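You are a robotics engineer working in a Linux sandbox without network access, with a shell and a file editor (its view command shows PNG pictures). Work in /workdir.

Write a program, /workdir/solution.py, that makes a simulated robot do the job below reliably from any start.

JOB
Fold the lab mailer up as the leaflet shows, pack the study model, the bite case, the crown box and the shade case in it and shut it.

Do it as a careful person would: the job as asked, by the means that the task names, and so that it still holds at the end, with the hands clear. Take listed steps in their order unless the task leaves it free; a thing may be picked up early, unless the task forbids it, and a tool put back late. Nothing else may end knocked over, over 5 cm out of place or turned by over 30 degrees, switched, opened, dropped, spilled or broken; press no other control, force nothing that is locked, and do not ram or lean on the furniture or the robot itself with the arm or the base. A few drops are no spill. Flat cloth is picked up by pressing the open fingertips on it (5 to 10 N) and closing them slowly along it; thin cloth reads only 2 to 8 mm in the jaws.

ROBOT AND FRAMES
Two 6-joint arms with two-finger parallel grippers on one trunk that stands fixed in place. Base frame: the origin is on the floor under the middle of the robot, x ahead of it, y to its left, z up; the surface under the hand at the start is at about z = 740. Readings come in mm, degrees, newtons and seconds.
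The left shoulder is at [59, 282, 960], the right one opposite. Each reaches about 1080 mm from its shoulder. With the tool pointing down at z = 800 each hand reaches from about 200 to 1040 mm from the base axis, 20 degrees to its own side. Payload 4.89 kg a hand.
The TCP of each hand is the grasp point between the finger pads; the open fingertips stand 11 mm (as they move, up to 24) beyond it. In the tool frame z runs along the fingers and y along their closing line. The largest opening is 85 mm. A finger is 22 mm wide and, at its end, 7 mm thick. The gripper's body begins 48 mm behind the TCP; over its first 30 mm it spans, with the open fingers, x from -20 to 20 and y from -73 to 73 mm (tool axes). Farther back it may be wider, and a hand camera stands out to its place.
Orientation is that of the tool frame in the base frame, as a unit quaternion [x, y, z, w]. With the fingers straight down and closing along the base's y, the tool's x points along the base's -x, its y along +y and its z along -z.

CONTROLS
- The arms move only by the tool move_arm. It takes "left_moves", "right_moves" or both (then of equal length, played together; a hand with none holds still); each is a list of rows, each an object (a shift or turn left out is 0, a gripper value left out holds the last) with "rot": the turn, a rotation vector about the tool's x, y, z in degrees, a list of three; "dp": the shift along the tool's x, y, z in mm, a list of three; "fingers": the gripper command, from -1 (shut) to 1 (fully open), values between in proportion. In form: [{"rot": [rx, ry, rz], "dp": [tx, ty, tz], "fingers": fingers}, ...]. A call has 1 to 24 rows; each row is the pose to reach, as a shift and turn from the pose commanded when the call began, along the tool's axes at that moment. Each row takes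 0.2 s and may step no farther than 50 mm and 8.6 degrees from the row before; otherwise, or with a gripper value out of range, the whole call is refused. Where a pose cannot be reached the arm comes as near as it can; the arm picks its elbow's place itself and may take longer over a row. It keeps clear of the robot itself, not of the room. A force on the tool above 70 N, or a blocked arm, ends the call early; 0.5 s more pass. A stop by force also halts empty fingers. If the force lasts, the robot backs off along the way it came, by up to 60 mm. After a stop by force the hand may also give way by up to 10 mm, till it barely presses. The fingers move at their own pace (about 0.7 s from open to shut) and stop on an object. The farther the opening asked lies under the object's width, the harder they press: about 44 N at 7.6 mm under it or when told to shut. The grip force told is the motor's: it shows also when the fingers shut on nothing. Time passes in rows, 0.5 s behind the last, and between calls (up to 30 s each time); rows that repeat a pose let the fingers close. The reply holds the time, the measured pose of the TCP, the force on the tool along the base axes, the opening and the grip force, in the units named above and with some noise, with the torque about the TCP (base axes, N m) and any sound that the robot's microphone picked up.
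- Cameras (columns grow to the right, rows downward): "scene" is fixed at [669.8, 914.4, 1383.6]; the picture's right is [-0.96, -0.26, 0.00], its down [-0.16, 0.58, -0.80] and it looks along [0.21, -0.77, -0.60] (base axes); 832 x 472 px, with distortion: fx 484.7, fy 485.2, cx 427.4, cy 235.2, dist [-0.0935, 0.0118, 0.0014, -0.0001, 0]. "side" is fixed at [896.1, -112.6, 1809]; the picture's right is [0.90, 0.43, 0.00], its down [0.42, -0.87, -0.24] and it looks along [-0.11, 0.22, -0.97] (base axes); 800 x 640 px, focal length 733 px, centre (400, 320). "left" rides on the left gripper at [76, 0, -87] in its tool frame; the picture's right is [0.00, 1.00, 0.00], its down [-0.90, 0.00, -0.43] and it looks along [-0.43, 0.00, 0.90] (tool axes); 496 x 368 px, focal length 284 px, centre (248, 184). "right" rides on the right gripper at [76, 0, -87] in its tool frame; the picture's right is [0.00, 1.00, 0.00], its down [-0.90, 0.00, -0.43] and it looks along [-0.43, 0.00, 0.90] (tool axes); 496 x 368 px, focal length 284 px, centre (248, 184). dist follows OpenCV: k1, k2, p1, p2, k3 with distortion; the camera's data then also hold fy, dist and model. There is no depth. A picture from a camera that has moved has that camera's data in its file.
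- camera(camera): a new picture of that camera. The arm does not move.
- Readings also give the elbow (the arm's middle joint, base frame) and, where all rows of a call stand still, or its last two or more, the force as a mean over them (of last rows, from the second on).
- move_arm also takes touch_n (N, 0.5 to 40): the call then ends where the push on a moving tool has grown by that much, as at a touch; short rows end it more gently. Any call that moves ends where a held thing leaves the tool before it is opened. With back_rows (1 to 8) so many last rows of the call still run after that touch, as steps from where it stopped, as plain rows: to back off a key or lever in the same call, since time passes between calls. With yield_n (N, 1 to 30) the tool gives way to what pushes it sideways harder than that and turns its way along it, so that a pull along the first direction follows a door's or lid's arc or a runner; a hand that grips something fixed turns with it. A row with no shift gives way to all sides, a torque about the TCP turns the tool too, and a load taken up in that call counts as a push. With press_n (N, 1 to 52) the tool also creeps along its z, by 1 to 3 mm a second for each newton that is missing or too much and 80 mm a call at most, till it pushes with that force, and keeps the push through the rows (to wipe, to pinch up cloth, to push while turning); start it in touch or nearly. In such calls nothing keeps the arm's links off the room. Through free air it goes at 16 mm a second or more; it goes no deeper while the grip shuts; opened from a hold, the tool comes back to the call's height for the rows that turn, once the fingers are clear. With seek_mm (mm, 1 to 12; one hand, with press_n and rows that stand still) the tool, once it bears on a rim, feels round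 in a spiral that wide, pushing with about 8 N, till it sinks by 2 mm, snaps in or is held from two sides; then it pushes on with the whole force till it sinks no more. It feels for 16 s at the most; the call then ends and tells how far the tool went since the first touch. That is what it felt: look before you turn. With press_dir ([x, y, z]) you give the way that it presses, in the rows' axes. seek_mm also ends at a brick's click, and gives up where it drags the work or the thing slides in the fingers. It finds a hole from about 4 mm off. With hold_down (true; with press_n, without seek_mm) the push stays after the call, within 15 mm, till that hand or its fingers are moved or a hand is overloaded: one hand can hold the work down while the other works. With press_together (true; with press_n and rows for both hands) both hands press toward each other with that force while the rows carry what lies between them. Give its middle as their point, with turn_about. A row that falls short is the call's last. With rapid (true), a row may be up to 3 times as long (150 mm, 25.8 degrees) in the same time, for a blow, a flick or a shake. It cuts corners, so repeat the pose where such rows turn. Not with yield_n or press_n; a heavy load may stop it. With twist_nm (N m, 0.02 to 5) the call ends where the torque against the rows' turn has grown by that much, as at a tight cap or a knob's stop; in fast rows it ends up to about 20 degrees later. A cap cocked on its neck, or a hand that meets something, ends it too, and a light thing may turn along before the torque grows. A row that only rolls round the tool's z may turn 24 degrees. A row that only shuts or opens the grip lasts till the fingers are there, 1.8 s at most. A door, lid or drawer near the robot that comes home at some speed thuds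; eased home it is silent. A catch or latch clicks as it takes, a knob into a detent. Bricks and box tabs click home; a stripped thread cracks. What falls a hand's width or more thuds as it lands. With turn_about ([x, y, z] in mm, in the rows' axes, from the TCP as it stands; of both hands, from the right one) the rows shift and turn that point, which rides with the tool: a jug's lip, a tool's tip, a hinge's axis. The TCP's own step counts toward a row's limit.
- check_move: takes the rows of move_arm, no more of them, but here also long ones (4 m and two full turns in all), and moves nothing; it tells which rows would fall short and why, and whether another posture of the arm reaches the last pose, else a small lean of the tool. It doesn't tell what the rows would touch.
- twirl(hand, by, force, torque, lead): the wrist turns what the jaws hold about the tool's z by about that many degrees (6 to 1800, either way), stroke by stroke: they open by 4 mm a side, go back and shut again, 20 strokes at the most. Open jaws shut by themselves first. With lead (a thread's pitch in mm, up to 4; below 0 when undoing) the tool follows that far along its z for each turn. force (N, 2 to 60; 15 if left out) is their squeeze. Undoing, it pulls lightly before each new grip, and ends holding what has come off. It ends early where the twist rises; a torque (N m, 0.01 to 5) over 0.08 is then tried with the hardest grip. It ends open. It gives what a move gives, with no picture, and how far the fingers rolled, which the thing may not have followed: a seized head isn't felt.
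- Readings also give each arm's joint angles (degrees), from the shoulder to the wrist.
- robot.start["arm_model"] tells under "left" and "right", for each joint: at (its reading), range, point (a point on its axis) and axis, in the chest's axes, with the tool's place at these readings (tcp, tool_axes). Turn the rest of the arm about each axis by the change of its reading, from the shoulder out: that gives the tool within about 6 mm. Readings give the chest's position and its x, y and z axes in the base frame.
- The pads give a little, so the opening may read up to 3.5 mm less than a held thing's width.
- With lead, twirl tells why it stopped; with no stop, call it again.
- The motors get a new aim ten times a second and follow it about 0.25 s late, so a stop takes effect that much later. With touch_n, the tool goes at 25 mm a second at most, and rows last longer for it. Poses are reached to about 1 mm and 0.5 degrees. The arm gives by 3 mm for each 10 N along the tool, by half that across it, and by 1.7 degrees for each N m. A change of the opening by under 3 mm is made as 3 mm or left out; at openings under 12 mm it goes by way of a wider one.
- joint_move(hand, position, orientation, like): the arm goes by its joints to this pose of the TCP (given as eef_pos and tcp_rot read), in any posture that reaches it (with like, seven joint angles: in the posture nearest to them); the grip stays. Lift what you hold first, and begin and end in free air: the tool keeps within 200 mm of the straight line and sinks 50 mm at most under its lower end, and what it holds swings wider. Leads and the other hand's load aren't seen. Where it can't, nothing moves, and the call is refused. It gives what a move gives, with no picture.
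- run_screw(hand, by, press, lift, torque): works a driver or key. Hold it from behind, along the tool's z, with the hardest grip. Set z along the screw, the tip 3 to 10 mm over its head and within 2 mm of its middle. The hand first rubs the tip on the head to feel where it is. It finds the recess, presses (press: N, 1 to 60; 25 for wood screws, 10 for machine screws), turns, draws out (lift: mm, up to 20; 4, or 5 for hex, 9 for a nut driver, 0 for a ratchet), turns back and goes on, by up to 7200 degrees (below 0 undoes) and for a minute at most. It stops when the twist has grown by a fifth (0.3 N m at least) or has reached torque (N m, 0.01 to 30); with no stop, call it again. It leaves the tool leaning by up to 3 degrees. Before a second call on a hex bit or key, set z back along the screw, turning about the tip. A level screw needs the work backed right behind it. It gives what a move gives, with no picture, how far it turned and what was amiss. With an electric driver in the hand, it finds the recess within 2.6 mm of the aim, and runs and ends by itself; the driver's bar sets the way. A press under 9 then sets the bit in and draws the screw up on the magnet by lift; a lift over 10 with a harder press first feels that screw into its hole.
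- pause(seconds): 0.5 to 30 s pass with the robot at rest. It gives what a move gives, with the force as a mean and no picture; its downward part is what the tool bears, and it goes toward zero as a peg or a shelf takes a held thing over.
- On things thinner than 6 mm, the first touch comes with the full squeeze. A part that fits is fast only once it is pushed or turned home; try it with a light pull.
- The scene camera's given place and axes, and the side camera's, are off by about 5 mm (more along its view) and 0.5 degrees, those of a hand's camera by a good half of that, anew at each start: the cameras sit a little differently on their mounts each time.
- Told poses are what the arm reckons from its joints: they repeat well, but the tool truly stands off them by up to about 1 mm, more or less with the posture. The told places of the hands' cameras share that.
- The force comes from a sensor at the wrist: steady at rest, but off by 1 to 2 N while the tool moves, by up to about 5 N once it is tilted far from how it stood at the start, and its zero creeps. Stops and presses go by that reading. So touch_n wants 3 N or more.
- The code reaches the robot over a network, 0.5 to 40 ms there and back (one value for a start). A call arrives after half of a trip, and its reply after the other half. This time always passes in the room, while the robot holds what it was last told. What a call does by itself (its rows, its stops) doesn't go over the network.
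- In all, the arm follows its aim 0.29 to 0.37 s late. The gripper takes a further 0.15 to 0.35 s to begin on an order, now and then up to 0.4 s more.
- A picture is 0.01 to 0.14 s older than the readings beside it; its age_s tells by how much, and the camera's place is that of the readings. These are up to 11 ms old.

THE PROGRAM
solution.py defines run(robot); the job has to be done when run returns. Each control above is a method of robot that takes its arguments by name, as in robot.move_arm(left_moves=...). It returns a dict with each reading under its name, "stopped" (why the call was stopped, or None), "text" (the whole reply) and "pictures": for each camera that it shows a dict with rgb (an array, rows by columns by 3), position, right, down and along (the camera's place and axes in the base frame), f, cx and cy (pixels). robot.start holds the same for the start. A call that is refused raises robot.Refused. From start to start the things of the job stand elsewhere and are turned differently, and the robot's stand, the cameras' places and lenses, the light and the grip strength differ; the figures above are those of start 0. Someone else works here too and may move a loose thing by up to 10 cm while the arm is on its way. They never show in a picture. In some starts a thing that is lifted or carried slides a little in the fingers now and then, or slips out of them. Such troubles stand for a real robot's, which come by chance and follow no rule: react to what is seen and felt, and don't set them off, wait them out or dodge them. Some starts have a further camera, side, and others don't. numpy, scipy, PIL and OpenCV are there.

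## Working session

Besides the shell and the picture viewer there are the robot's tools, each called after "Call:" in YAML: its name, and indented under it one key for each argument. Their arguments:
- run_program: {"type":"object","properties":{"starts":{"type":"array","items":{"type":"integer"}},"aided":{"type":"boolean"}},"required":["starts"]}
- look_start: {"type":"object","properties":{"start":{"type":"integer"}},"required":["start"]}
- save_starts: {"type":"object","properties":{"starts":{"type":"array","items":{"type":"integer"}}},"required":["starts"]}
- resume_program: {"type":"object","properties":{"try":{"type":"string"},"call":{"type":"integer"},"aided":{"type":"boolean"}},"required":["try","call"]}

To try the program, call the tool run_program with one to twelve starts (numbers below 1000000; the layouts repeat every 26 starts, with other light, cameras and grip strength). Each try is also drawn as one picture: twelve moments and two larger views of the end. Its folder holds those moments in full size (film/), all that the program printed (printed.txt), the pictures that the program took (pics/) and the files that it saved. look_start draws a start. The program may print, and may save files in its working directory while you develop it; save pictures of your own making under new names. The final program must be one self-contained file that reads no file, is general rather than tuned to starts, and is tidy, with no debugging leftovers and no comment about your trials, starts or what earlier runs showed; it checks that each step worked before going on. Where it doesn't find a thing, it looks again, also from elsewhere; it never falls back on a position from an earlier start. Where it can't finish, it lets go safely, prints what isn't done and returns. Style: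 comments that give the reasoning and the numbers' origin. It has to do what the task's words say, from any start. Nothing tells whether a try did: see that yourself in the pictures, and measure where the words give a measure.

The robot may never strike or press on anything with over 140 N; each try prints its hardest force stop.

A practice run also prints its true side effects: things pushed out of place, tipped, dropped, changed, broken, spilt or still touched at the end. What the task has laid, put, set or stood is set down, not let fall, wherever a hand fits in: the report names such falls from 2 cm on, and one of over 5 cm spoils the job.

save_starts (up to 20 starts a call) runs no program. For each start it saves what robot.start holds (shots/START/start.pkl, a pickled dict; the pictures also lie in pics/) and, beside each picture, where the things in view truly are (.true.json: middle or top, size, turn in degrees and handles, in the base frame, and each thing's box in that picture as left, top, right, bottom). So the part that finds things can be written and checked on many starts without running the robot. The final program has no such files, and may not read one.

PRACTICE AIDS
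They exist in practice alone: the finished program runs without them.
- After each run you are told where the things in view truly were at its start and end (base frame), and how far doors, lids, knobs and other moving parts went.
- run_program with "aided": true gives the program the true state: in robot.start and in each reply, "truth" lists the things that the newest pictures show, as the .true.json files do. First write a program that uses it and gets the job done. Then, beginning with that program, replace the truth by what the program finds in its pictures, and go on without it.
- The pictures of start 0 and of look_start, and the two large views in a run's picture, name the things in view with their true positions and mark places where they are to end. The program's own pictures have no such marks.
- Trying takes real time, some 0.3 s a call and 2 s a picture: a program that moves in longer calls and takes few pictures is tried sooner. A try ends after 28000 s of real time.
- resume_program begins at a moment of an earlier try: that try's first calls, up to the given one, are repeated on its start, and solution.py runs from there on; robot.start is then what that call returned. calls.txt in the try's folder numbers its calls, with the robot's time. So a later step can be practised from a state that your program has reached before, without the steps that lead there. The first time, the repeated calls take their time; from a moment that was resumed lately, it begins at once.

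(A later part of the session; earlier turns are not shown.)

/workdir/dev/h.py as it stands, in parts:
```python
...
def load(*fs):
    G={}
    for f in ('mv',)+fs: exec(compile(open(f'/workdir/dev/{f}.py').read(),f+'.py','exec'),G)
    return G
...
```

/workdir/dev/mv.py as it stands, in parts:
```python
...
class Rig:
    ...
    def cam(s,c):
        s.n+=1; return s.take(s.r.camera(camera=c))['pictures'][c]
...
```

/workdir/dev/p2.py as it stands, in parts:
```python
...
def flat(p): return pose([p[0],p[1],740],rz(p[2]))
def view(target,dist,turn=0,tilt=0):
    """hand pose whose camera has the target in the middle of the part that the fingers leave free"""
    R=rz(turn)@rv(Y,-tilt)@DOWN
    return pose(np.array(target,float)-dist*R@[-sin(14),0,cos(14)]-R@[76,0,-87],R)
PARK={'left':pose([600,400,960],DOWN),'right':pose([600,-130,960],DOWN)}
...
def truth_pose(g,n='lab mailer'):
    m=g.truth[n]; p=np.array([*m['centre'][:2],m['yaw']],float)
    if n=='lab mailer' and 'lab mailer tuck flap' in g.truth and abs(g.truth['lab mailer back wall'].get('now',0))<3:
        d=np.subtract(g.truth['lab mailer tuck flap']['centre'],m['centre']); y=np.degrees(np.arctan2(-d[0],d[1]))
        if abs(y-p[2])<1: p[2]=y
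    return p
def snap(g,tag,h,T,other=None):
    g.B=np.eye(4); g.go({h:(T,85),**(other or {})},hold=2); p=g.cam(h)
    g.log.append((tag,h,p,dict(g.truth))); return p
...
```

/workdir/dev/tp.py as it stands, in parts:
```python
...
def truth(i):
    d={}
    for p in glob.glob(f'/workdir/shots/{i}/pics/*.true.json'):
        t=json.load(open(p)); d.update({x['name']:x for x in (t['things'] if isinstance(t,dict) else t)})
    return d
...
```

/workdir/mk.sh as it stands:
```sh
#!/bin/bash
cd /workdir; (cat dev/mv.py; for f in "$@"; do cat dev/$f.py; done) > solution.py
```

Call:
run_program:
  starts: [6,17,21,24]
  aided: true

```text
start 6: the program ran to its end; ended at 80 s after 37 calls; force stops 0; side effects: none; picture: runs/036_start6/film.png
truly, at the start (base frame, mm): lab mailer middle [867.0, 160.0, 741.0], turned 38.0 degrees; study model middle [780.0, -164.0, 759.0], turned -167.0 degrees; lab mailer inside top [864.0, 163.0, 743.0], turned 38.0 degrees; bite case middle [696.0, -182.0, 758.0], turned -167.0 degrees; crown box middle [800.0, -240.0, 756.0], turned -167.0 degrees; shade case middle [714.0, -256.0, 755.0], turned -167.0 degrees; lab mailer left lid wing middle [674.0, 228.0, 741.0], turned to 0.0 degrees (shut 90.0, open 0.0); yellow job tray middle [747.0, -205.0, 745.0], turned -167.0 degrees; lab mailer left back ear middle [720.0, 153.0, 741.0], turned to 0.0 degrees (shut 90.0, open 0.0); lab mailer tuck flap middle [710.0, 360.0, 741.0], turned to -0.0 degrees (shut 90.0, open 0.0); lab mailer lid middle [760.0, 295.0, 741.0], turned to -0.0 degrees (shut 90.0, open 0.0); lab mailer back wall middle [813.0, 228.0, 741.0], turned to -0.0 degrees (shut 90.0, open 0.0); lab mailer left wall top middle [739.0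, 59.0, 741.0], turned to 0.0 degrees (shut 90.0, open 0.0); lab mailer left outer wall middle [765.0, 80.0, 741.0], turned to -0.0 degrees (shut 90.0, open 0.0); lab mailer left inner wall middle [713.0, 38.0, 741.0], turned to 0.0 degrees (shut 90.0, open 0.0); lab mailer right lid wing middle [846.0, 363.0, 741.0], turned to 0.0 degrees (shut 90.0, open 0.0)
truly, at the end (base frame, mm): lab mailer middle [637.0, 259.0, 742.0], turned -90.0 degrees; study model middle [780.0, -164.0, 759.0], turned -167.0 degrees; lab mailer inside top [641.0, 259.0, 743.0], turned -90.0 degrees; bite case middle [696.0, -182.0, 758.0], turned -167.0 degrees; crown box middle [800.0, -240.0, 756.0], turned -167.0 degrees; shade case middle [714.0, -256.0, 755.0], turned -167.0 degrees; yellow job tray middle [747.0, -205.0, 745.0], turned -167.0 degrees; lab mailer back wall middle [724.0, 259.0, 742.0], turned to -0.1 degrees (shut 90.0, open 0.0); lab mailer right inner wall middle [637.0, 63.0, 742.0], turned to 0.0 degrees (shut 90.0, open 0.0); lab mailer lid middle [810.0, 259.0, 742.0], turned to 0.1 degrees (shut 90.0, open 0.0); lab mailer left back ear middle [723.0, 379.0, 742.0], turned to 0.0 degrees (shut 90.0, open 0.0); lab mailer right back ear middle [723.0, 139.0, 742.0], turned to 0.0 degrees (shut 90.0, open 0.0); lab mailer left lid wing middle [810.0, 369.0, 742.0], turned to 0.0 degrees (shut 90.0, open 0.0); lab mailer right lid wing middle [810.0, 150.0, 742.0], turned to 0.0 degrees (shut 90.0, open 0.0); lab mailer right wall top middle [637.0, 96.0, 742.0], turned to 0.0 degrees (shut 90.0, open 0.0); lab mailer left outer wall middle [637.0, 388.0, 742.0], turned to -0.0 degrees (shut 90.0, open 0.0)
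truly, parts that move: lab mailer left lid wing turns from 90 (shut) to 0 (open) degrees: 0 at the start, 0 to 0 on the way, 0 at the end; lab mailer left back ear turns from 90 (shut) to 0 (open) degrees: 0 at the start, 0 to 0 on the way, 0 at the end; lab mailer tuck flap turns from 90 (shut) to 0 (open) degrees: -0 at the start, -0 to -0 on the way, 0 at the end; lab mailer lid turns from 90 (shut) to 0 (open) degrees: -0 at the start, -0 to 0.1 on the way, 0.1 at the end; lab mailer back wall turns from 90 (shut) to 0 (open) degrees: -0 at the start, -0.3 to -0 on the way, -0.1 at the end; lab mailer left wall top turns from 90 (shut) to 0 (open) degrees: 0 at the start, 0 to 0 on the way, 0 at the end; lab mailer left outer wall turns from 90 (shut) to 0 (open) degrees: -0 at the start, -0.4 to -0 on the way, -0 at the end; lab mailer left inner wall turns from 90 (shut) to 0 (open) degrees: 0 at the start, 0 to 0 on the way, 0 at the end
edge 621
route [[867.  160.   38.1]
 [777.2 151.5  38.5]
 [748.7 105.3 -26.4]
 [666.  260.  -90. ]] [(('tuck', 1), ('front', -1)), (('tuck', 1), ('front', -1)), (('tuck', -1), ('front', 1))] 254.8378519880323
[15] down left p [791.5 416.6 763.6] err [-0.2  0.4  0.6] 0.3 F [-0.4  0.   2.7] w 0.0 34.7
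[15] down right p [785.4  -2.4 764.4] err [0.3 0.4 1.4] 0.1 F [1.4 1.2 2.9] w 0.0 34.3
[17] leg left p [698.7 396.8 763.6] err [-0.4  0.8  0.6] 0.4 F [1.7 0.7 3. ] w 0.0 34.4
[17] leg right p [698.   -0.6 764.2] err [ 0.4 -0.   1.2] 0.1 F [ 2.2 -0.1  2.3] w 0.0 34.8
[19] leg left p [937.1 280.1 763.4] err [0.1 0.3 0.4] 0.3 F [-1.5  2.   2.9] w 0.0 34.2
[19] leg right p [577.2 113.  763.9] err [0.  0.1 0.9] 0.3 F [-0.1  0.1 -0.1] w 0.0 34.1
at [746.  117.  -22.9] aim [748.7 105.3 -26.4]
[24] down left p [751.3 384.5 763.4] err [-0.2  0.5  0.4] 0.1 F [0.5 0.3 2.7] w 0.0 34.5
[24] down right p [867.8 -18.3 764.2] err [0.  0.4 1.2] 0.2 F [-0.6  0.   2.9] w 0.0 34.7
[27] leg left p [905.9 351.8 763.3] err [-0.1  0.8  0.3] 0.2 F [-0.9  2.5  3. ] w 0.0 34.7
[27] leg right p [597.1 103.5 763.6] err [0.6 0.5 0.6] 0.3 F [ 0.1 -0.1 -0.2] w 0.0 34.7
at [668.  258.  -88.9] aim [666. 260. -90.]
[32] down left p [741.8 424.7 763.6] err [-0.4  0.2  0.6] 0.3 F [-1.  -0.5  3. ] w 0.0 33.7
[32] down right p [749.   94.7 764.4] err [0.3 0.1 1.4] 0.3 F [-0.6 -0.1  2.3] w 0.0 34.8
[34] leg left p [706.1 415.8 763.5] err [0.1 0.3 0.5] 0.3 F [2.  0.1 2.4] w 0.0 33.8
[34] leg right p [706.4 104.4 764.2] err [ 0.4 -0.1  1.2] 0.3 F [2.3 0.1 3.1] w 0.0 34.1
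placed [637.  259.  -89.2] 638

start 17: the program ran to its end; ended at 52 s after 29 calls; force stops 0; side effects: none; picture: runs/036_start17/film.png
truly, at the start (base frame, mm): lab mailer middle [754.0, 88.0, 741.0], turned -76.0 degrees; study model middle [766.0, -345.0, 759.0], turned -2.0 degrees; lab mailer inside top [758.0, 89.0, 743.0], turned -76.0 degrees; bite case middle [852.0, -349.0, 758.0], turned -2.0 degrees; crown box middle [767.0, -266.0, 756.0], turned -2.0 degrees; shade case middle [854.0, -273.0, 755.0], turned -2.0 degrees; yellow job tray middle [809.0, -313.0, 745.0], turned -2.0 degrees; lab mailer front wall middle [670.0, 67.0, 741.0], turned to 0.0 degrees (shut 90.0, open 0.0); lab mailer left front ear middle [642.0, 183.0, 741.0], turned to -0.0 degrees (shut 90.0, open 0.0); lab mailer left outer wall middle [722.0, 213.0, 741.0], turned to -0.0 degrees (shut 90.0, open 0.0); lab mailer right front ear middle [701.0, -49.0, 741.0], turned to -0.0 degrees (shut 90.0, open 0.0); lab mailer left wall top middle [714.0, 246.0, 741.0], turned to 0.0 degrees (shut 90.0, open 0.0); lab mailer left inner wall middle [706.0, 278.0, 741.0], turned to 0.0 degrees (shut 90.0, open 0.0); lab mailer right outer wall middle [787.0, -36.0, 741.0], turned to -0.0 degrees (shut 90.0, open 0.0); lab mailer left back ear middle [808.0, 226.0, 741.0], turned to 0.0 degrees (shut 90.0, open 0.0); lab mailer back wall middle [839.0, 110.0, 741.0], turned to -0.0 degrees (shut 90.0, open 0.0)
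truly, at the end (base frame, mm): lab mailer middle [634.0, 258.0, 742.0], turned -90.0 degrees; study model middle [766.0, -345.0, 759.0], turned -2.0 degrees; lab mailer inside top [638.0, 258.0, 743.0], turned -90.0 degrees; bite case middle [852.0, -349.0, 758.0], turned -2.0 degrees; crown box middle [767.0, -266.0, 756.0], turned -2.0 degrees; shade case middle [854.0, -273.0, 755.0], turned -2.0 degrees; lab mailer back wall middle [721.0, 258.0, 742.0], turned to -0.0 degrees (shut 90.0, open 0.0); lab mailer right inner wall middle [634.0, 62.0, 742.0], turned to 0.0 degrees (shut 90.0, open 0.0); lab mailer lid middle [806.0, 258.0, 741.0], turned to 0.0 degrees (shut 90.0, open 0.0); lab mailer left back ear middle [719.0, 378.0, 742.0], turned to 0.0 degrees (shut 90.0, open 0.0); lab mailer right back ear middle [720.0, 138.0, 742.0], turned to 0.0 degrees (shut 90.0, open 0.0); lab mailer left lid wing middle [807.0, 368.0, 742.0], turned to 0.0 degrees (shut 90.0, open 0.0); lab mailer right wall top middle [634.0, 95.0, 742.0], turned to 0.0 degrees (shut 90.0, open 0.0); lab mailer right lid wing middle [807.0, 149.0, 742.0], turned to 0.0 degrees (shut 90.0, open 0.0); lab mailer left outer wall middle [634.0, 387.0, 742.0], turned to -0.0 degrees (shut 90.0, open 0.0); lab mailer right outer wall middle [634.0, 129.0, 742.0], turned to -0.0 degrees (shut 90.0, open 0.0)
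truly, parts that move: lab mailer front wall turns from 90 (shut) to 0 (open) degrees: 0 at the start, 0 to 0 on the way, -0 at the end; lab mailer left front ear turns from 90 (shut) to 0 (open) degrees: -0 at the start, -0 to -0 on the way, 0 at the end; lab mailer left outer wall turns from 90 (shut) to 0 (open) degrees: -0 at the start, -0 to -0 on the way, -0 at the end; lab mailer right front ear turns from 90 (shut) to 0 (open) degrees: -0 at the start, -0 to -0 on the way, -0 at the end; lab mailer left wall top turns from 90 (shut) to 0 (open) degrees: 0 at the start, 0 to 0 on the way, 0 at the end; lab mailer left inner wall turns from 90 (shut) to 0 (open) degrees: 0 at the start, 0 to 0 on the way, 0 at the end; lab mailer right outer wall turns from 90 (shut) to 0 (open) degrees: -0 at the start, -0 to -0 on the way, -0 at the end; lab mailer left back ear turns from 90 (shut) to 0 (open) degrees: 0 at the start, 0 to 0 on the way, 0 at the end
edge 617
route [[754.   88.  -76. ]
 [647.5 165.4 -84.2]
 [659.9 249.7 -88.7]
 [662.  260.  -90. ]] [(('back', -1), ('front', 1)), (('back', -1), ('front', 1)), (('back', -1), ('front', 1))] 46.015990456773224
[15] down left p [789.4 266.7 764.5] err [ 0.1 -0.1  1.5] 0.3 F [-1.3  0.9  5.2] w 0.0 26.8
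[15] down right p [718.6 -91.3 764. ] err [-0.1 -0.5  1. ] 0.2 F [-0.2  0.3  3.4] w 0.0 26.1
[17] leg left p [700.9 328.4 764.3] err [ 0.1 -0.2  1.3] 0.4 F [ 2.7 -1.8  5.1] w 0.0 26.3
[17] leg right p [594.2   2.  764.1] err [-0.1 -0.1  1.1] 0.2 F [ 1.9 -1.3  3. ] w 0.0 26.4
[18] leg left p [725.5 407.5 764.3] err [-0.4 -0.7  1.3] 0.4 F [-0.8 -3.3  6.3] w 0.0 26.0
[18] leg right p [593.5  90.4 764.2] err [-0.4 -0.8  1.2] 0.1 F [-0.7 -2.2  3.1] w 0.0 26.0
[19] leg left p [731.  416.8 764.4] err [-0.5 -0.2  1.4] 0.4 F [-2.5 -2.8  6.3] w 0.0 26.6
[19] leg right p [592.7 103.  764.2] err [0.2 0.  1.2] 0.2 F [-0.7 -1.7  3. ] w 0.0 25.5
at [662. 256. -90.] aim [662. 260. -90.]
[24] down left p [739.7 421.3 764.3] err [0.2 0.3 1.3] 0.0 F [-0.5  0.4  3.9] w 0.0 26.5
[24] down right p [739.8  90.9 764.1] err [ 0.3 -0.1  1.1] 0.2 F [-0.9  0.5  4.3] w 0.0 26.0
[26] leg left p [702.4 415.1 764.3] err [ 0.4 -0.4  1.3] 0.1 F [ 2.9 -0.2  4.6] w 0.0 26.6
[26] leg right p [702.6 103.8 763.9] err [ 0.6 -0.7  0.9] 0.4 F [ 3.6 -0.3  4.9] w 0.0 25.5
placed [634. 258. -90.] 634

start 21: the program ran to its end; ended at 82 s after 38 calls; force stops 0; side effects: none; picture: runs/036_start21/film.png
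truly, at the start (base frame, mm): lab mailer middle [861.0, 190.0, 741.0], turned 54.0 degrees; study model middle [921.0, -205.0, 759.0], turned -157.0 degrees; lab mailer inside top [858.0, 192.0, 743.0], turned 54.0 degrees; bite case middle [841.0, -237.0, 758.0], turned -157.0 degrees; crown box middle [953.0, -277.0, 756.0], turned -157.0 degrees; shade case middle [871.0, -307.0, 755.0], turned -157.0 degrees; lab mailer left lid wing middle [657.0, 204.0, 741.0], turned to 0.0 degrees (shut 90.0, open 0.0); lab mailer left back ear middle [721.0, 144.0, 741.0], turned to 0.0 degrees (shut 90.0, open 0.0); lab mailer tuck flap middle [656.0, 340.0, 741.0], turned to -0.0 degrees (shut 90.0, open 0.0); lab mailer lid middle [722.0, 292.0, 741.0], turned to -0.0 degrees (shut 90.0, open 0.0); lab mailer left inner wall middle [745.0, 32.0, 741.0], turned to 0.0 degrees (shut 90.0, open 0.0); lab mailer left wall top middle [764.0, 58.0, 741.0], turned to 0.0 degrees (shut 90.0, open 0.0); lab mailer left outer wall middle [785.0, 86.0, 741.0], turned to -0.0 degrees (shut 90.0, open 0.0); lab mailer back wall middle [791.0, 241.0, 741.0], turned to -0.0 degrees (shut 90.0, open 0.0); lab mailer right lid wing middle [786.0, 380.0, 741.0], turned to 0.0 degrees (shut 90.0, open 0.0)
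truly, at the end (base frame, mm): lab mailer middle [638.0, 260.0, 742.0], turned -90.0 degrees; study model middle [921.0, -205.0, 759.0], turned -157.0 degrees; lab mailer inside top [642.0, 260.0, 743.0], turned -90.0 degrees; bite case middle [841.0, -237.0, 758.0], turned -157.0 degrees; crown box middle [953.0, -277.0, 756.0], turned -157.0 degrees; shade case middle [871.0, -307.0, 755.0], turned -157.0 degrees; lab mailer back wall middle [725.0, 260.0, 742.0], turned to -0.0 degrees (shut 90.0, open 0.0); lab mailer right inner wall middle [638.0, 64.0, 742.0], turned to 0.0 degrees (shut 90.0, open 0.0); lab mailer lid middle [810.0, 260.0, 741.0], turned to 0.0 degrees (shut 90.0, open 0.0); lab mailer right back ear middle [724.0, 140.0, 742.0], turned to 0.0 degrees (shut 90.0, open 0.0); lab mailer left back ear middle [724.0, 380.0, 742.0], turned to 0.0 degrees (shut 90.0, open 0.0); lab mailer right lid wing middle [811.0, 150.0, 742.0], turned to 0.0 degrees (shut 90.0, open 0.0); lab mailer left lid wing middle [811.0, 369.0, 742.0], turned to 0.0 degrees (shut 90.0, open 0.0); lab mailer right wall top middle [638.0, 97.0, 742.0], turned to 0.0 degrees (shut 90.0, open 0.0); lab mailer right outer wall middle [638.0, 131.0, 742.0], turned to -0.0 degrees (shut 90.0, open 0.0); lab mailer left outer wall middle [638.0, 389.0, 742.0], turned to -0.0 degrees (shut 90.0, open 0.0)
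truly, parts that move: lab mailer left lid wing turns from 90 (shut) to 0 (open) degrees: 0 at the start, 0 to 0 on the way, 0 at the end; lab mailer left back ear turns from 90 (shut) to 0 (open) degrees: 0 at the start, 0 to 0 on the way, 0 at the end; lab mailer tuck flap turns from 90 (shut) to 0 (open) degrees: -0 at the start, -0 to -0 on the way, 0 at the end; lab mailer lid turns from 90 (shut) to 0 (open) degrees: -0 at the start, -0 to -0 on the way, 0 at the end; lab mailer left inner wall turns from 90 (shut) to 0 (open) degrees: 0 at the start, 0 to 0 on the way, 0 at the end; lab mailer left wall top turns from 90 (shut) to 0 (open) degrees: 0 at the start, 0 to 0 on the way, 0 at the end; lab mailer left outer wall turns from 90 (shut) to 0 (open) degrees: -0 at the start, -0 to -0 on the way, -0 at the end; lab mailer back wall turns from 90 (shut) to 0 (open) degrees: -0 at the start, -0 to -0 on the way, -0 at the end
edge 623
route [[861.  190.   53.8]
 [801.5 162.   53.2]
 [747.8 108.4 -27. ]
 [668.  260.  -90. ]] [(('tuck', 1), ('front', -1)), (('tuck', 1), ('front', -1)), (('tuck', -1), ('front', 1))] 142.08022956983365
[15] down left p [719.2 416.6 764.6] err [-0.1  0.3  1.6] 0.1 F [-0.2 -0.3  3.7] w 0.0 28.7
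[15] down right p [825.3  11.2 763.7] err [-0.8  0.1  0.7] 0.1 F [-0.6 -0.1  2.3] w 0.0 28.4
[17] leg left p [663.7 379.1 764.4] err [0.  0.5 1.4] 0.3 F [1.5 1.6 3.3] w 0.0 28.5
[17] leg right p [762.9  -5.2 763.5] err [-0.3  0.1  0.5] 0.1 F [2.1 0.4 3.4] w 0.0 28.5
[20] leg left p [936.8 281.9 764.5] err [-0.9  0.8  1.5] 0.5 F [-2.6  2.8  6.7] w 0.0 28.8
[20] leg right p [575.4 117.8 763.4] err [-1.   0.2  0.4] 0.4 F [-0.3 -0.6 -0.2] w 0.0 28.5
at [746.  118.  -23.6] aim [747.8 108.4 -27. ]
[25] down left p [754.1 385.3 764.4] err [-0.7  0.4  1.4] 0.1 F [-1.  -0.9  5.2] w 0.0 32.2
[25] down right p [865.6 -18.8 763.7] err [-0.5  0.4  0.7] 0.1 F [-0.6 -0.3  2. ] w 0.0 28.3
[28] leg left p [907.7 352.4 764.7] err [-0.3  1.4  1.7] 0.3 F [-1.2  3.   6.1] w 0.0 32.2
[28] leg right p [597.3 103.7 762.9] err [-1.2  0.7 -0.1] 0.3 F [-0.1 -0.1  0.1] w 0.0 28.8
at [671.  258.  -88.9] aim [668. 260. -90.]
[33] down left p [744.4 425.4 764.4] err [-0.8  0.9  1.4] 0.3 F [ 0.  -0.3  4.1] w 0.0 32.1
[33] down right p [750.6  94.8 763.6] err [-1.1  0.2  0.6] 0.3 F [-1.  -0.4  2.8] w 0.0 28.4
[35] leg left p [707.1 415.9 764.4] err [-0.9  0.4  1.4] 0.3 F [ 1.9 -0.8  3. ] w 0.0 32.6
[35] leg right p [707.  104.  763.6] err [-1.  -0.5  0.6] 0.4 F [1.8 0.  2.9] w 0.0 28.0
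placed [638.  260.  -89.4] 640

start 24: the program ran to its end; ended at 53 s after 29 calls; force stops 0; side effects: none; picture: runs/036_start24/film.png
truly, at the start (base frame, mm): lab mailer middle [784.0, 154.0, 741.0], turned -134.0 degrees; study model middle [899.0, -144.0, 759.0], turned -165.0 degrees; lab mailer inside top [787.0, 151.0, 743.0], turned -134.0 degrees; bite case middle [816.0, -166.0, 758.0], turned -165.0 degrees; crown box middle [922.0, -220.0, 756.0], turned -165.0 degrees; shade case middle [836.0, -239.0, 755.0], turned -165.0 degrees; lab mailer right front ear middle [640.0, 127.0, 741.0], turned to -0.0 degrees (shut 90.0, open 0.0); lab mailer front wall middle [722.0, 214.0, 741.0], turned to 0.0 degrees (shut 90.0, open 0.0); lab mailer right inner wall middle [649.0, 12.0, 741.0], turned to 0.0 degrees (shut 90.0, open 0.0); lab mailer right wall top middle [672.0, 36.0, 741.0], turned to -0.0 degrees (shut 90.0, open 0.0); lab mailer right outer wall middle [695.0, 61.0, 741.0], turned to -0.0 degrees (shut 90.0, open 0.0); yellow job tray middle [868.0, -187.0, 745.0], turned -165.0 degrees; lab mailer right back ear middle [763.0, 8.0, 741.0], turned to 0.0 degrees (shut 90.0, open 0.0); lab mailer right lid wing middle [834.0, -45.0, 741.0], turned to 0.0 degrees (shut 90.0, open 0.0); lab mailer left front ear middle [806.0, 300.0, 741.0], turned to -0.0 degrees (shut 90.0, open 0.0)
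truly, at the end (base frame, mm): lab mailer middle [641.0, 259.0, 742.0], turned -90.0 degrees; study model middle [899.0, -144.0, 759.0], turned -165.0 degrees; lab mailer inside top [645.0, 259.0, 743.0], turned -90.0 degrees; bite case middle [816.0, -166.0, 758.0], turned -165.0 degrees; crown box middle [922.0, -220.0, 756.0], turned -165.0 degrees; shade case middle [836.0, -239.0, 755.0], turned -165.0 degrees; lab mailer back wall middle [729.0, 259.0, 742.0], turned to -0.0 degrees (shut 90.0, open 0.0); lab mailer right inner wall middle [641.0, 63.0, 742.0], turned to 0.0 degrees (shut 90.0, open 0.0); lab mailer lid middle [814.0, 258.0, 741.0], turned to 0.0 degrees (shut 90.0, open 0.0); lab mailer left back ear middle [727.0, 379.0, 742.0], turned to 0.0 degrees (shut 90.0, open 0.0); lab mailer right back ear middle [727.0, 139.0, 742.0], turned to 0.0 degrees (shut 90.0, open 0.0); lab mailer left lid wing middle [815.0, 368.0, 742.0], turned to 0.0 degrees (shut 90.0, open 0.0); lab mailer right lid wing middle [814.0, 149.0, 742.0], turned to 0.0 degrees (shut 90.0, open 0.0); lab mailer right wall top middle [641.0, 96.0, 742.0], turned to 0.0 degrees (shut 90.0, open 0.0); lab mailer left outer wall middle [642.0, 388.0, 742.0], turned to -0.0 degrees (shut 90.0, open 0.0); lab mailer right outer wall middle [641.0, 130.0, 742.0], turned to -0.0 degrees (shut 90.0, open 0.0)
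truly, parts that move: lab mailer right front ear turns from 90 (shut) to 0 (open) degrees: -0 at the start, -0 to -0 on the way, -0 at the end; lab mailer front wall turns from 90 (shut) to 0 (open) degrees: 0 at the start, 0 to 0 on the way, -0 at the end; lab mailer right inner wall turns from 90 (shut) to 0 (open) degrees: 0 at the start, 0 to 0 on the way, 0 at the end; lab mailer right wall top turns from 90 (shut) to 0 (open) degrees: -0 at the start, -0 to -0 on the way, 0 at the end; lab mailer right outer wall turns from 90 (shut) to 0 (open) degrees: -0 at the start, -0 to -0 on the way, -0 at the end; lab mailer right back ear turns from 90 (shut) to 0 (open) degrees: 0 at the start, 0 to 0.1 on the way, 0 at the end; lab mailer right lid wing turns from 90 (shut) to 0 (open) degrees: 0 at the start, 0 to 0 on the way, 0 at the end; lab mailer left front ear turns from 90 (shut) to 0 (open) degrees: -0 at the start, -0 to 0.3 on the way, 0.3 at the end
edge 625
route [[ 784.   154.  -134. ]
 [ 718.6  225.5 -134. ]
 [ 671.7  266.9 -107.2]
 [ 670.   260.   -90. ]] [(('front', -1), ('back', 1)), (('front', -1), ('back', 1)), (('front', -1), ('back', 1))] 38.25678746596496
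[15] down left p [843.1 326.4 763.3] err [ 0.2 -0.1  0.3] 0.2 F [0.9 0.4 0.9] w 0.0 32.3
[15] down right p [725.2 -18.1 764.1] err [0.1 0.4 1.1] 0.2 F [-0.3  0.2  2.5] w 0.0 33.3
[17] leg left p [777.8 386.8 763.7] err [0.2 0.1 0.7] 0.1 F [1.4 0.8 0. ] w 0.0 33.2
[17] leg right p [659.2  64.5 764.3] err [-0.3  0.3  1.3] 0.2 F [ 1.  -2.5  2.6] w 0.0 33.4
[18] leg left p [652.  437.7 764.1] err [0.3 0.3 1.1] 0.3 F [ 0.9  1.  -0.1] w 0.0 33.1
[18] leg right p [691.3  96.6 764.2] err [-0.3  0.2  1.2] 0.5 F [-0.7 -3.   3.1] w 0.0 33.5
[19] leg left p [601.  417.3 763.7] err [0.5 0.3 0.7] 0.3 F [1.1 1.1 0.3] w 0.0 32.4
[19] leg right p [739.1 103.6 764.2] err [-0.4  0.6  1.2] 0.3 F [-1.8 -1.7  2. ] w 0.0 32.9
at [677. 260. -92.] aim [670. 260. -90.]
[24] down left p [760.1 422.  763.6] err [-0.1 -0.2  0.6] 0.2 F [0.7 1.1 1.2] w 0.0 35.0
[24] down right p [748.9  93.  764.1] err [0.2 0.6 1.1] 0.4 F [-0.5 -0.8  2.9] w 0.0 33.0
[26] leg left p [710.3 415.8 763.9] err [0.3 0.3 0.9] 0.3 F [1.4 1.1 0.3] w 0.0 34.6
[26] leg right p [709.9 105.1 764.3] err [-0.1  0.6  1.3] 0.3 F [ 2.4 -2.1  3.2] w 0.0 33.1
placed [641. 259. -90.] 642
```

```bash
cd /workdir; ls runs/036_start6; python - <<'E'
import pickle,cv2,numpy as np
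rows=[]
for i in (6,24):
    L=pickle.load(open(f'runs/036_start{i}/log.pkl','rb'))
    ims=[p['rgb'][:,:,::-1] for t,h,p,tr in L]; ims=ims[:7]+ims[-1:]
    rows+=[np.hstack(ims[:4]),np.hstack(ims[4:8])]
cv2.imwrite('v/a.png',np.vstack(rows))
E
```

```text
calls.txt
film
film.png
log.pkl
pics
printed.txt
solution.py
```

View /workdir/v/a.png

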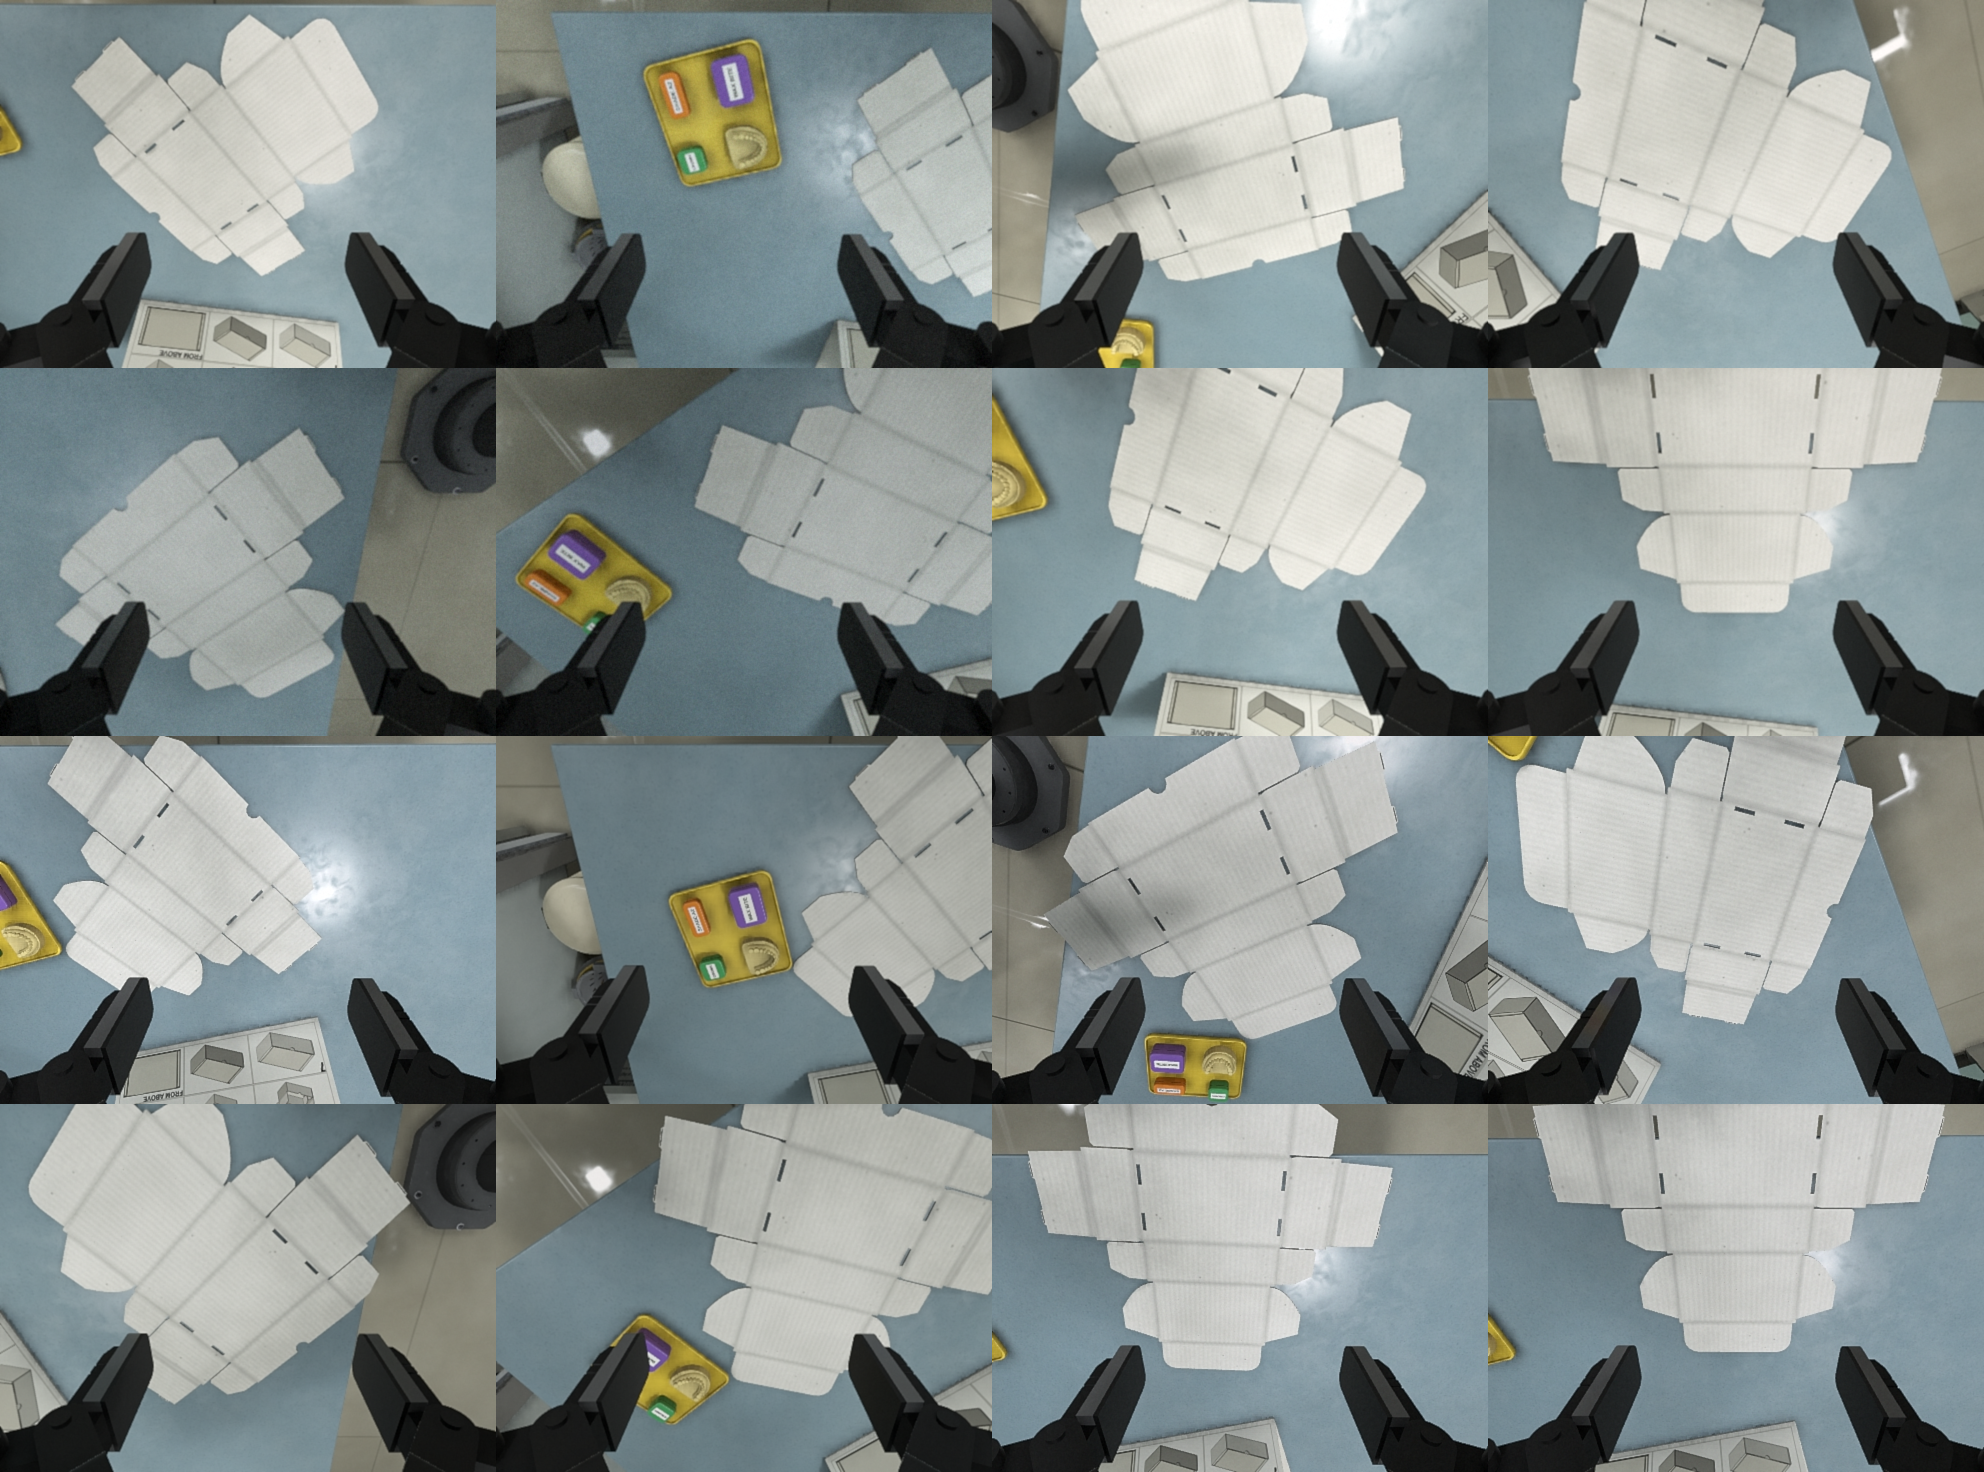

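```bash
cd /workdir && sed -n 92,104p runs/034_start23/calls.txt | cut -c1-150; cat > dev/x6.py <<'E'
def run(robot):
    g=Rig(robot); g.log=[]; g.w={'left':0,'right':50}
    try:
        g.cam('side'); b=truth_pose(g); c=flat(b)[:3,3]; t=g.truth['yellow job tray']['centre']
        snap(g,'box','left',view(c+[0,0,30],380,0,10),{'right':(view(t,260),85)})
        snap(g,'tray','right',view(t,260)); m=g.truth['study model']['centre']
        snap(g,'model','right',view(m,170,0,10)); snap(g,'model','right',view(m,170,-60,-25)); snap(g,'model','right',view(m,170,70,-25))
        snap(g,'box','left',view(c+[0,0,30],330,-60,-15)); snap(g,'box','left',view(c+[0,0,30],330,0,-15))
        snap(g,'box','right',view(c+[0,0,30],300,50,-10),{'left':PARK['left']})
    finally: pickle.dump(g.log,open('log.pkl','wb'))
E
./mk.sh f1 p1 p2 x6
```

```text
92 244.8 s camera
93 246.1 s move_arm
94 248.0 s move_arm
95 249.2 s move_arm
96 250.7 s move_arm
97 253.8 s move_arm
98 256.1 s move_arm
99 258.3 s move_arm
100 258.4 s camera
101 263.4 s move_arm
102 265.5 s move_arm
103 267.8 s move_arm
104 270.3 s move_arm
```

Call:
resume_program:
  try: "034_start23"
  call: 100
  aided: true

```text
start 23: the program crashed; ended at 258 s after 1 calls; force stops 0; side effects: none; picture: runs/037_start23/film.png
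truly, at the start (base frame, mm): lab mailer middle [737.0, 18.0, 741.0], turned -109.0 degrees; study model middle [789.0, -324.0, 759.0], turned -22.0 degrees; lab mailer inside top [741.0, 17.0, 743.0], turned -109.0 degrees; bite case middle [868.0, -357.0, 758.0], turned -22.0 degrees; crown box middle [816.0, -250.0, 756.0], turned -22.0 degrees; shade case middle [896.0, -287.0, 755.0], turned -22.0 degrees; lab mailer front wall middle [655.0, 46.0, 741.0], turned to 0.0 degrees (shut 90.0, open 0.0); lab mailer left front ear middle [695.0, 159.0, 741.0], turned to -0.0 degrees (shut 90.0, open 0.0); lab mailer right front ear middle [618.0, -68.0, 741.0], turned to -0.0 degrees (shut 90.0, open 0.0); lab mailer left outer wall middle [779.0, 140.0, 741.0], turned to -0.0 degrees (shut 90.0, open 0.0); lab mailer right inner wall middle [675.0, -168.0, 741.0], turned to 0.0 degrees (shut 90.0, open 0.0); lab mailer left wall top middle [789.0, 172.0, 741.0], turned to 0.0 degrees (shut 90.0, open 0.0); lab mailer left inner wall middle [800.0, 204.0, 741.0], turned to 0.0 degrees (shut 90.0, open 0.0); lab mailer right outer wall middle [696.0, -104.0, 741.0], turned to -0.0 degrees (shut 90.0, open 0.0); lab mailer right wall top middle [685.0, -136.0, 741.0], turned to 0.0 degrees (shut 90.0, open 0.0); lab mailer back wall middle [820.0, -10.0, 741.0], turned to -0.0 degrees (shut 90.0, open 0.0)
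truly, at the end (base frame, mm): lab mailer middle [668.0, 177.0, 741.0], turned -91.0 degrees; study model middle [789.0, -324.0, 759.0], turned -22.0 degrees; lab mailer inside top [672.0, 177.0, 743.0], turned -91.0 degrees; bite case middle [868.0, -357.0, 758.0], turned -22.0 degrees; crown box middle [816.0, -250.0, 756.0], turned -22.0 degrees; shade case middle [896.0, -287.0, 755.0], turned -22.0 degrees; lab mailer right wall top middle [665.0, 82.0, 802.0], turned to 91.9 degrees (shut 90.0, open 0.0); lab mailer right lid wing middle [723.0, 66.0, 858.0], turned to 0.0 degrees (shut 90.0, open 0.0); lab mailer right outer wall middle [665.0, 78.0, 772.0], turned to 89.5 degrees (shut 90.0, open 0.0); lab mailer right inner wall middle [665.0, 85.0, 772.0], turned to 87.4 degrees (shut 90.0, open 0.0); lab mailer right front ear middle [633.0, 82.0, 771.0], turned to 89.5 degrees (shut 90.0, open 0.0); lab mailer right back ear middle [697.0, 81.0, 771.0], turned to 89.5 degrees (shut 90.0, open 0.0); lab mailer lid middle [725.0, 175.0, 857.0], turned to 0.1 degrees (shut 90.0, open 0.0); lab mailer front wall middle [611.0, 178.0, 772.0], turned to 89.3 degrees (shut 90.0, open 0.0); lab mailer back wall middle [724.0, 175.0, 772.0], turned to 89.3 degrees (shut 90.0, open 0.0); lab mailer tuck flap middle [726.0, 175.0, 939.0], turned to 1.1 degrees (shut 90.0, open 0.0)
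truly, parts that move: lab mailer front wall turns from 90 (shut) to 0 (open) degrees: 0 at the start, 0 to 89.3 on the way, 89.3 at the end; lab mailer left front ear turns from 90 (shut) to 0 (open) degrees: -0 at the start, -0 to -0 on the way, -0 at the end; lab mailer right front ear turns from 90 (shut) to 0 (open) degrees: -0 at the start, -0 to 89.6 on the way, 89.5 at the end; lab mailer left outer wall turns from 90 (shut) to 0 (open) degrees: -0 at the start, -0 to 89.5 on the way, 89.5 at the end; lab mailer right inner wall turns from 90 (shut) to 0 (open) degrees: 0 at the start, 0 to 90.5 on the way, 87.4 at the end; lab mailer left wall top turns from 90 (shut) to 0 (open) degrees: 0 at the start, 0 to 92.5 on the way, 92.5 at the end; lab mailer left inner wall turns from 90 (shut) to 0 (open) degrees: 0 at the start, 0 to 86.9 on the way, 86.9 at the end; lab mailer right outer wall turns from 90 (shut) to 0 (open) degrees: -0 at the start, -0 to 90 on the way, 89.5 at the end
Traceback (most recent call last):
  File "solution.py", line 303, in run
    g.cam('side'); b=truth_pose(g); c=flat(b)[:3,3]; t=g.truth['yellow job tray']['centre']
                                                       ~~~~~~~^^^^^^^^^^^^^^^^^^^
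KeyError: 'yellow job tray'
```

```bash
cd /workdir && sed -i "s/t=g.truth\['yellow job tray'\]\['centre'\]/t=[842,-305,745]/" dev/x6.py; ./mk.sh f1 p1 p2 x6
```

```text
(no output)
```

Call:
resume_program:
  try: "034_start23"
  call: 100
  aided: true

```text
start 23: the program crashed; ended at 282 s after 16 calls; force stops 0; side effects: none; picture: runs/038_start23/film.png
truly, at the start (base frame, mm): lab mailer middle [737.0, 18.0, 741.0], turned -109.0 degrees; study model middle [789.0, -324.0, 759.0], turned -22.0 degrees; lab mailer inside top [741.0, 17.0, 743.0], turned -109.0 degrees; bite case middle [868.0, -357.0, 758.0], turned -22.0 degrees; crown box middle [816.0, -250.0, 756.0], turned -22.0 degrees; shade case middle [896.0, -287.0, 755.0], turned -22.0 degrees; lab mailer front wall middle [655.0, 46.0, 741.0], turned to 0.0 degrees (shut 90.0, open 0.0); lab mailer left front ear middle [695.0, 159.0, 741.0], turned to -0.0 degrees (shut 90.0, open 0.0); lab mailer right front ear middle [618.0, -68.0, 741.0], turned to -0.0 degrees (shut 90.0, open 0.0); lab mailer left outer wall middle [779.0, 140.0, 741.0], turned to -0.0 degrees (shut 90.0, open 0.0); lab mailer right inner wall middle [675.0, -168.0, 741.0], turned to 0.0 degrees (shut 90.0, open 0.0); lab mailer left wall top middle [789.0, 172.0, 741.0], turned to 0.0 degrees (shut 90.0, open 0.0); lab mailer left inner wall middle [800.0, 204.0, 741.0], turned to 0.0 degrees (shut 90.0, open 0.0); lab mailer right outer wall middle [696.0, -104.0, 741.0], turned to -0.0 degrees (shut 90.0, open 0.0); lab mailer right wall top middle [685.0, -136.0, 741.0], turned to 0.0 degrees (shut 90.0, open 0.0); lab mailer back wall middle [820.0, -10.0, 741.0], turned to -0.0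 degrees (shut 90.0, open 0.0)
truly, at the end (base frame, mm): lab mailer middle [668.0, 177.0, 741.0], turned -91.0 degrees; study model middle [789.0, -324.0, 759.0], turned -22.0 degrees; lab mailer inside top [672.0, 176.0, 743.0], turned -91.0 degrees; bite case middle [868.0, -357.0, 758.0], turned -22.0 degrees; crown box middle [816.0, -250.0, 756.0], turned -22.0 degrees; shade case middle [896.0, -287.0, 755.0], turned -22.0 degrees; lab mailer tuck flap middle [726.0, 175.0, 939.0], turned to 1.1 degrees (shut 90.0, open 0.0); lab mailer right lid wing middle [723.0, 66.0, 858.0], turned to -0.2 degrees (shut 90.0, open 0.0); lab mailer lid middle [725.0, 175.0, 857.0], turned to 0.1 degrees (shut 90.0, open 0.0); lab mailer right wall top middle [666.0, 81.0, 802.0], turned to 91.9 degrees (shut 90.0, open 0.0); lab mailer right inner wall middle [666.0, 85.0, 772.0], turned to 87.4 degrees (shut 90.0, open 0.0); lab mailer right outer wall middle [666.0, 78.0, 772.0], turned to 89.5 degrees (shut 90.0, open 0.0); lab mailer left lid wing middle [728.0, 285.0, 858.0], turned to 0.0 degrees (shut 90.0, open 0.0); lab mailer back wall middle [725.0, 175.0, 772.0], turned to 89.3 degrees (shut 90.0, open 0.0); lab mailer left wall top middle [670.0, 272.0, 802.0], turned to 92.5 degrees (shut 90.0, open 0.0); lab mailer front wall middle [611.0, 178.0, 772.0], turned to 89.3 degrees (shut 90.0, open 0.0)
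truly, parts that move: lab mailer front wall turns from 90 (shut) to 0 (open) degrees: 0 at the start, 0 to 89.3 on the way, 89.3 at the end; lab mailer left front ear turns from 90 (shut) to 0 (open) degrees: -0 at the start, -0 to -0 on the way, -0 at the end; lab mailer right front ear turns from 90 (shut) to 0 (open) degrees: -0 at the start, -0 to 89.5 on the way, 89.5 at the end; lab mailer left outer wall turns from 90 (shut) to 0 (open) degrees: -0 at the start, -0 to -0 on the way, -0 at the end; lab mailer right inner wall turns from 90 (shut) to 0 (open) degrees: 0 at the start, 0 to 87.4 on the way, 87.4 at the end; lab mailer left wall top turns from 90 (shut) to 0 (open) degrees: 0 at the start, 0 to 92.5 on the way, 92.5 at the end; lab mailer left inner wall turns from 90 (shut) to 0 (open) degrees: 0 at the start, 0 to 86.9 on the way, 86.9 at the end; lab mailer right outer wall turns from 90 (shut) to 0 (open) degrees: -0 at the start, -0 to 89.5 on the way, 89.5 at the end
  SHORT 16 ['right hand out of reach, approached as far as the arm can: row 11 (row 11: joint 3 at its end (1 is at the shoulder); short by 39.0 mm and 2.0 degrees)']
Traceback (most recent call last):
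  File "solution.py", line 308, in run
    snap(g,'box','right',view(c+[0,0,30],300,50,-10),{'left':PARK['left']})
    ~~~~^^^^^^^^^^^^^^^^^^^^^^^^^^^^^^^^^^^^^^^^^^^^^^^^^^^^^^^^^^^^^^^^^^^
  File "solution.py", line 282, in snap
    g.B=np.eye(4); g.go({h:(T,85),**(other or {})},hold=2); p=g.cam(h)
                   ~~~~^^^^^^^^^^^^^^^^^^^^^^^^^^^^^^^^^^^
  File "solution.py", line 93, in go
    return s.play(paths,**kw)
           ~~~~~~^^^^^^^^^^^^
  File "solution.py", line 71, in play
    if short: raise SystemError('short')
              ^^^^^^^^^^^^^^^^^^^^^^^^^^
SystemError: short
```

```bash
cd /workdir && cat > dev/lm.py <<'E'
import pickle,cv2,numpy as np,sys
def mont(run,idx=None,cols=4,k=1):
    L=pickle.load(open(f'/workdir/runs/{run}/log.pkl','rb')); ims=[]
    for i,(t,h,p,tr) in enumerate(L):
        if idx and i not in idx: continue
        im=cv2.resize(p['rgb'][:,:,::-1],(int(496*k),int(368*k)),interpolation=cv2.INTER_CUBIC); cv2.putText(im,f'{i} {t} {h}',(4,16),0,.55,(0,0,255),1); ims.append(im)
    while len(ims)%cols: ims.append(ims[0]*0)
    cv2.imwrite('/workdir/v/a.png',np.vstack([np.hstack(ims[i:i+cols]) for i in range(0,len(ims),cols)]))
if __name__=='__main__': mont(sys.argv[1],*[eval(a) for a in sys.argv[2:]])
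E
python dev/lm.py $(ls runs | tail -1)
```

```text
(no output)
```

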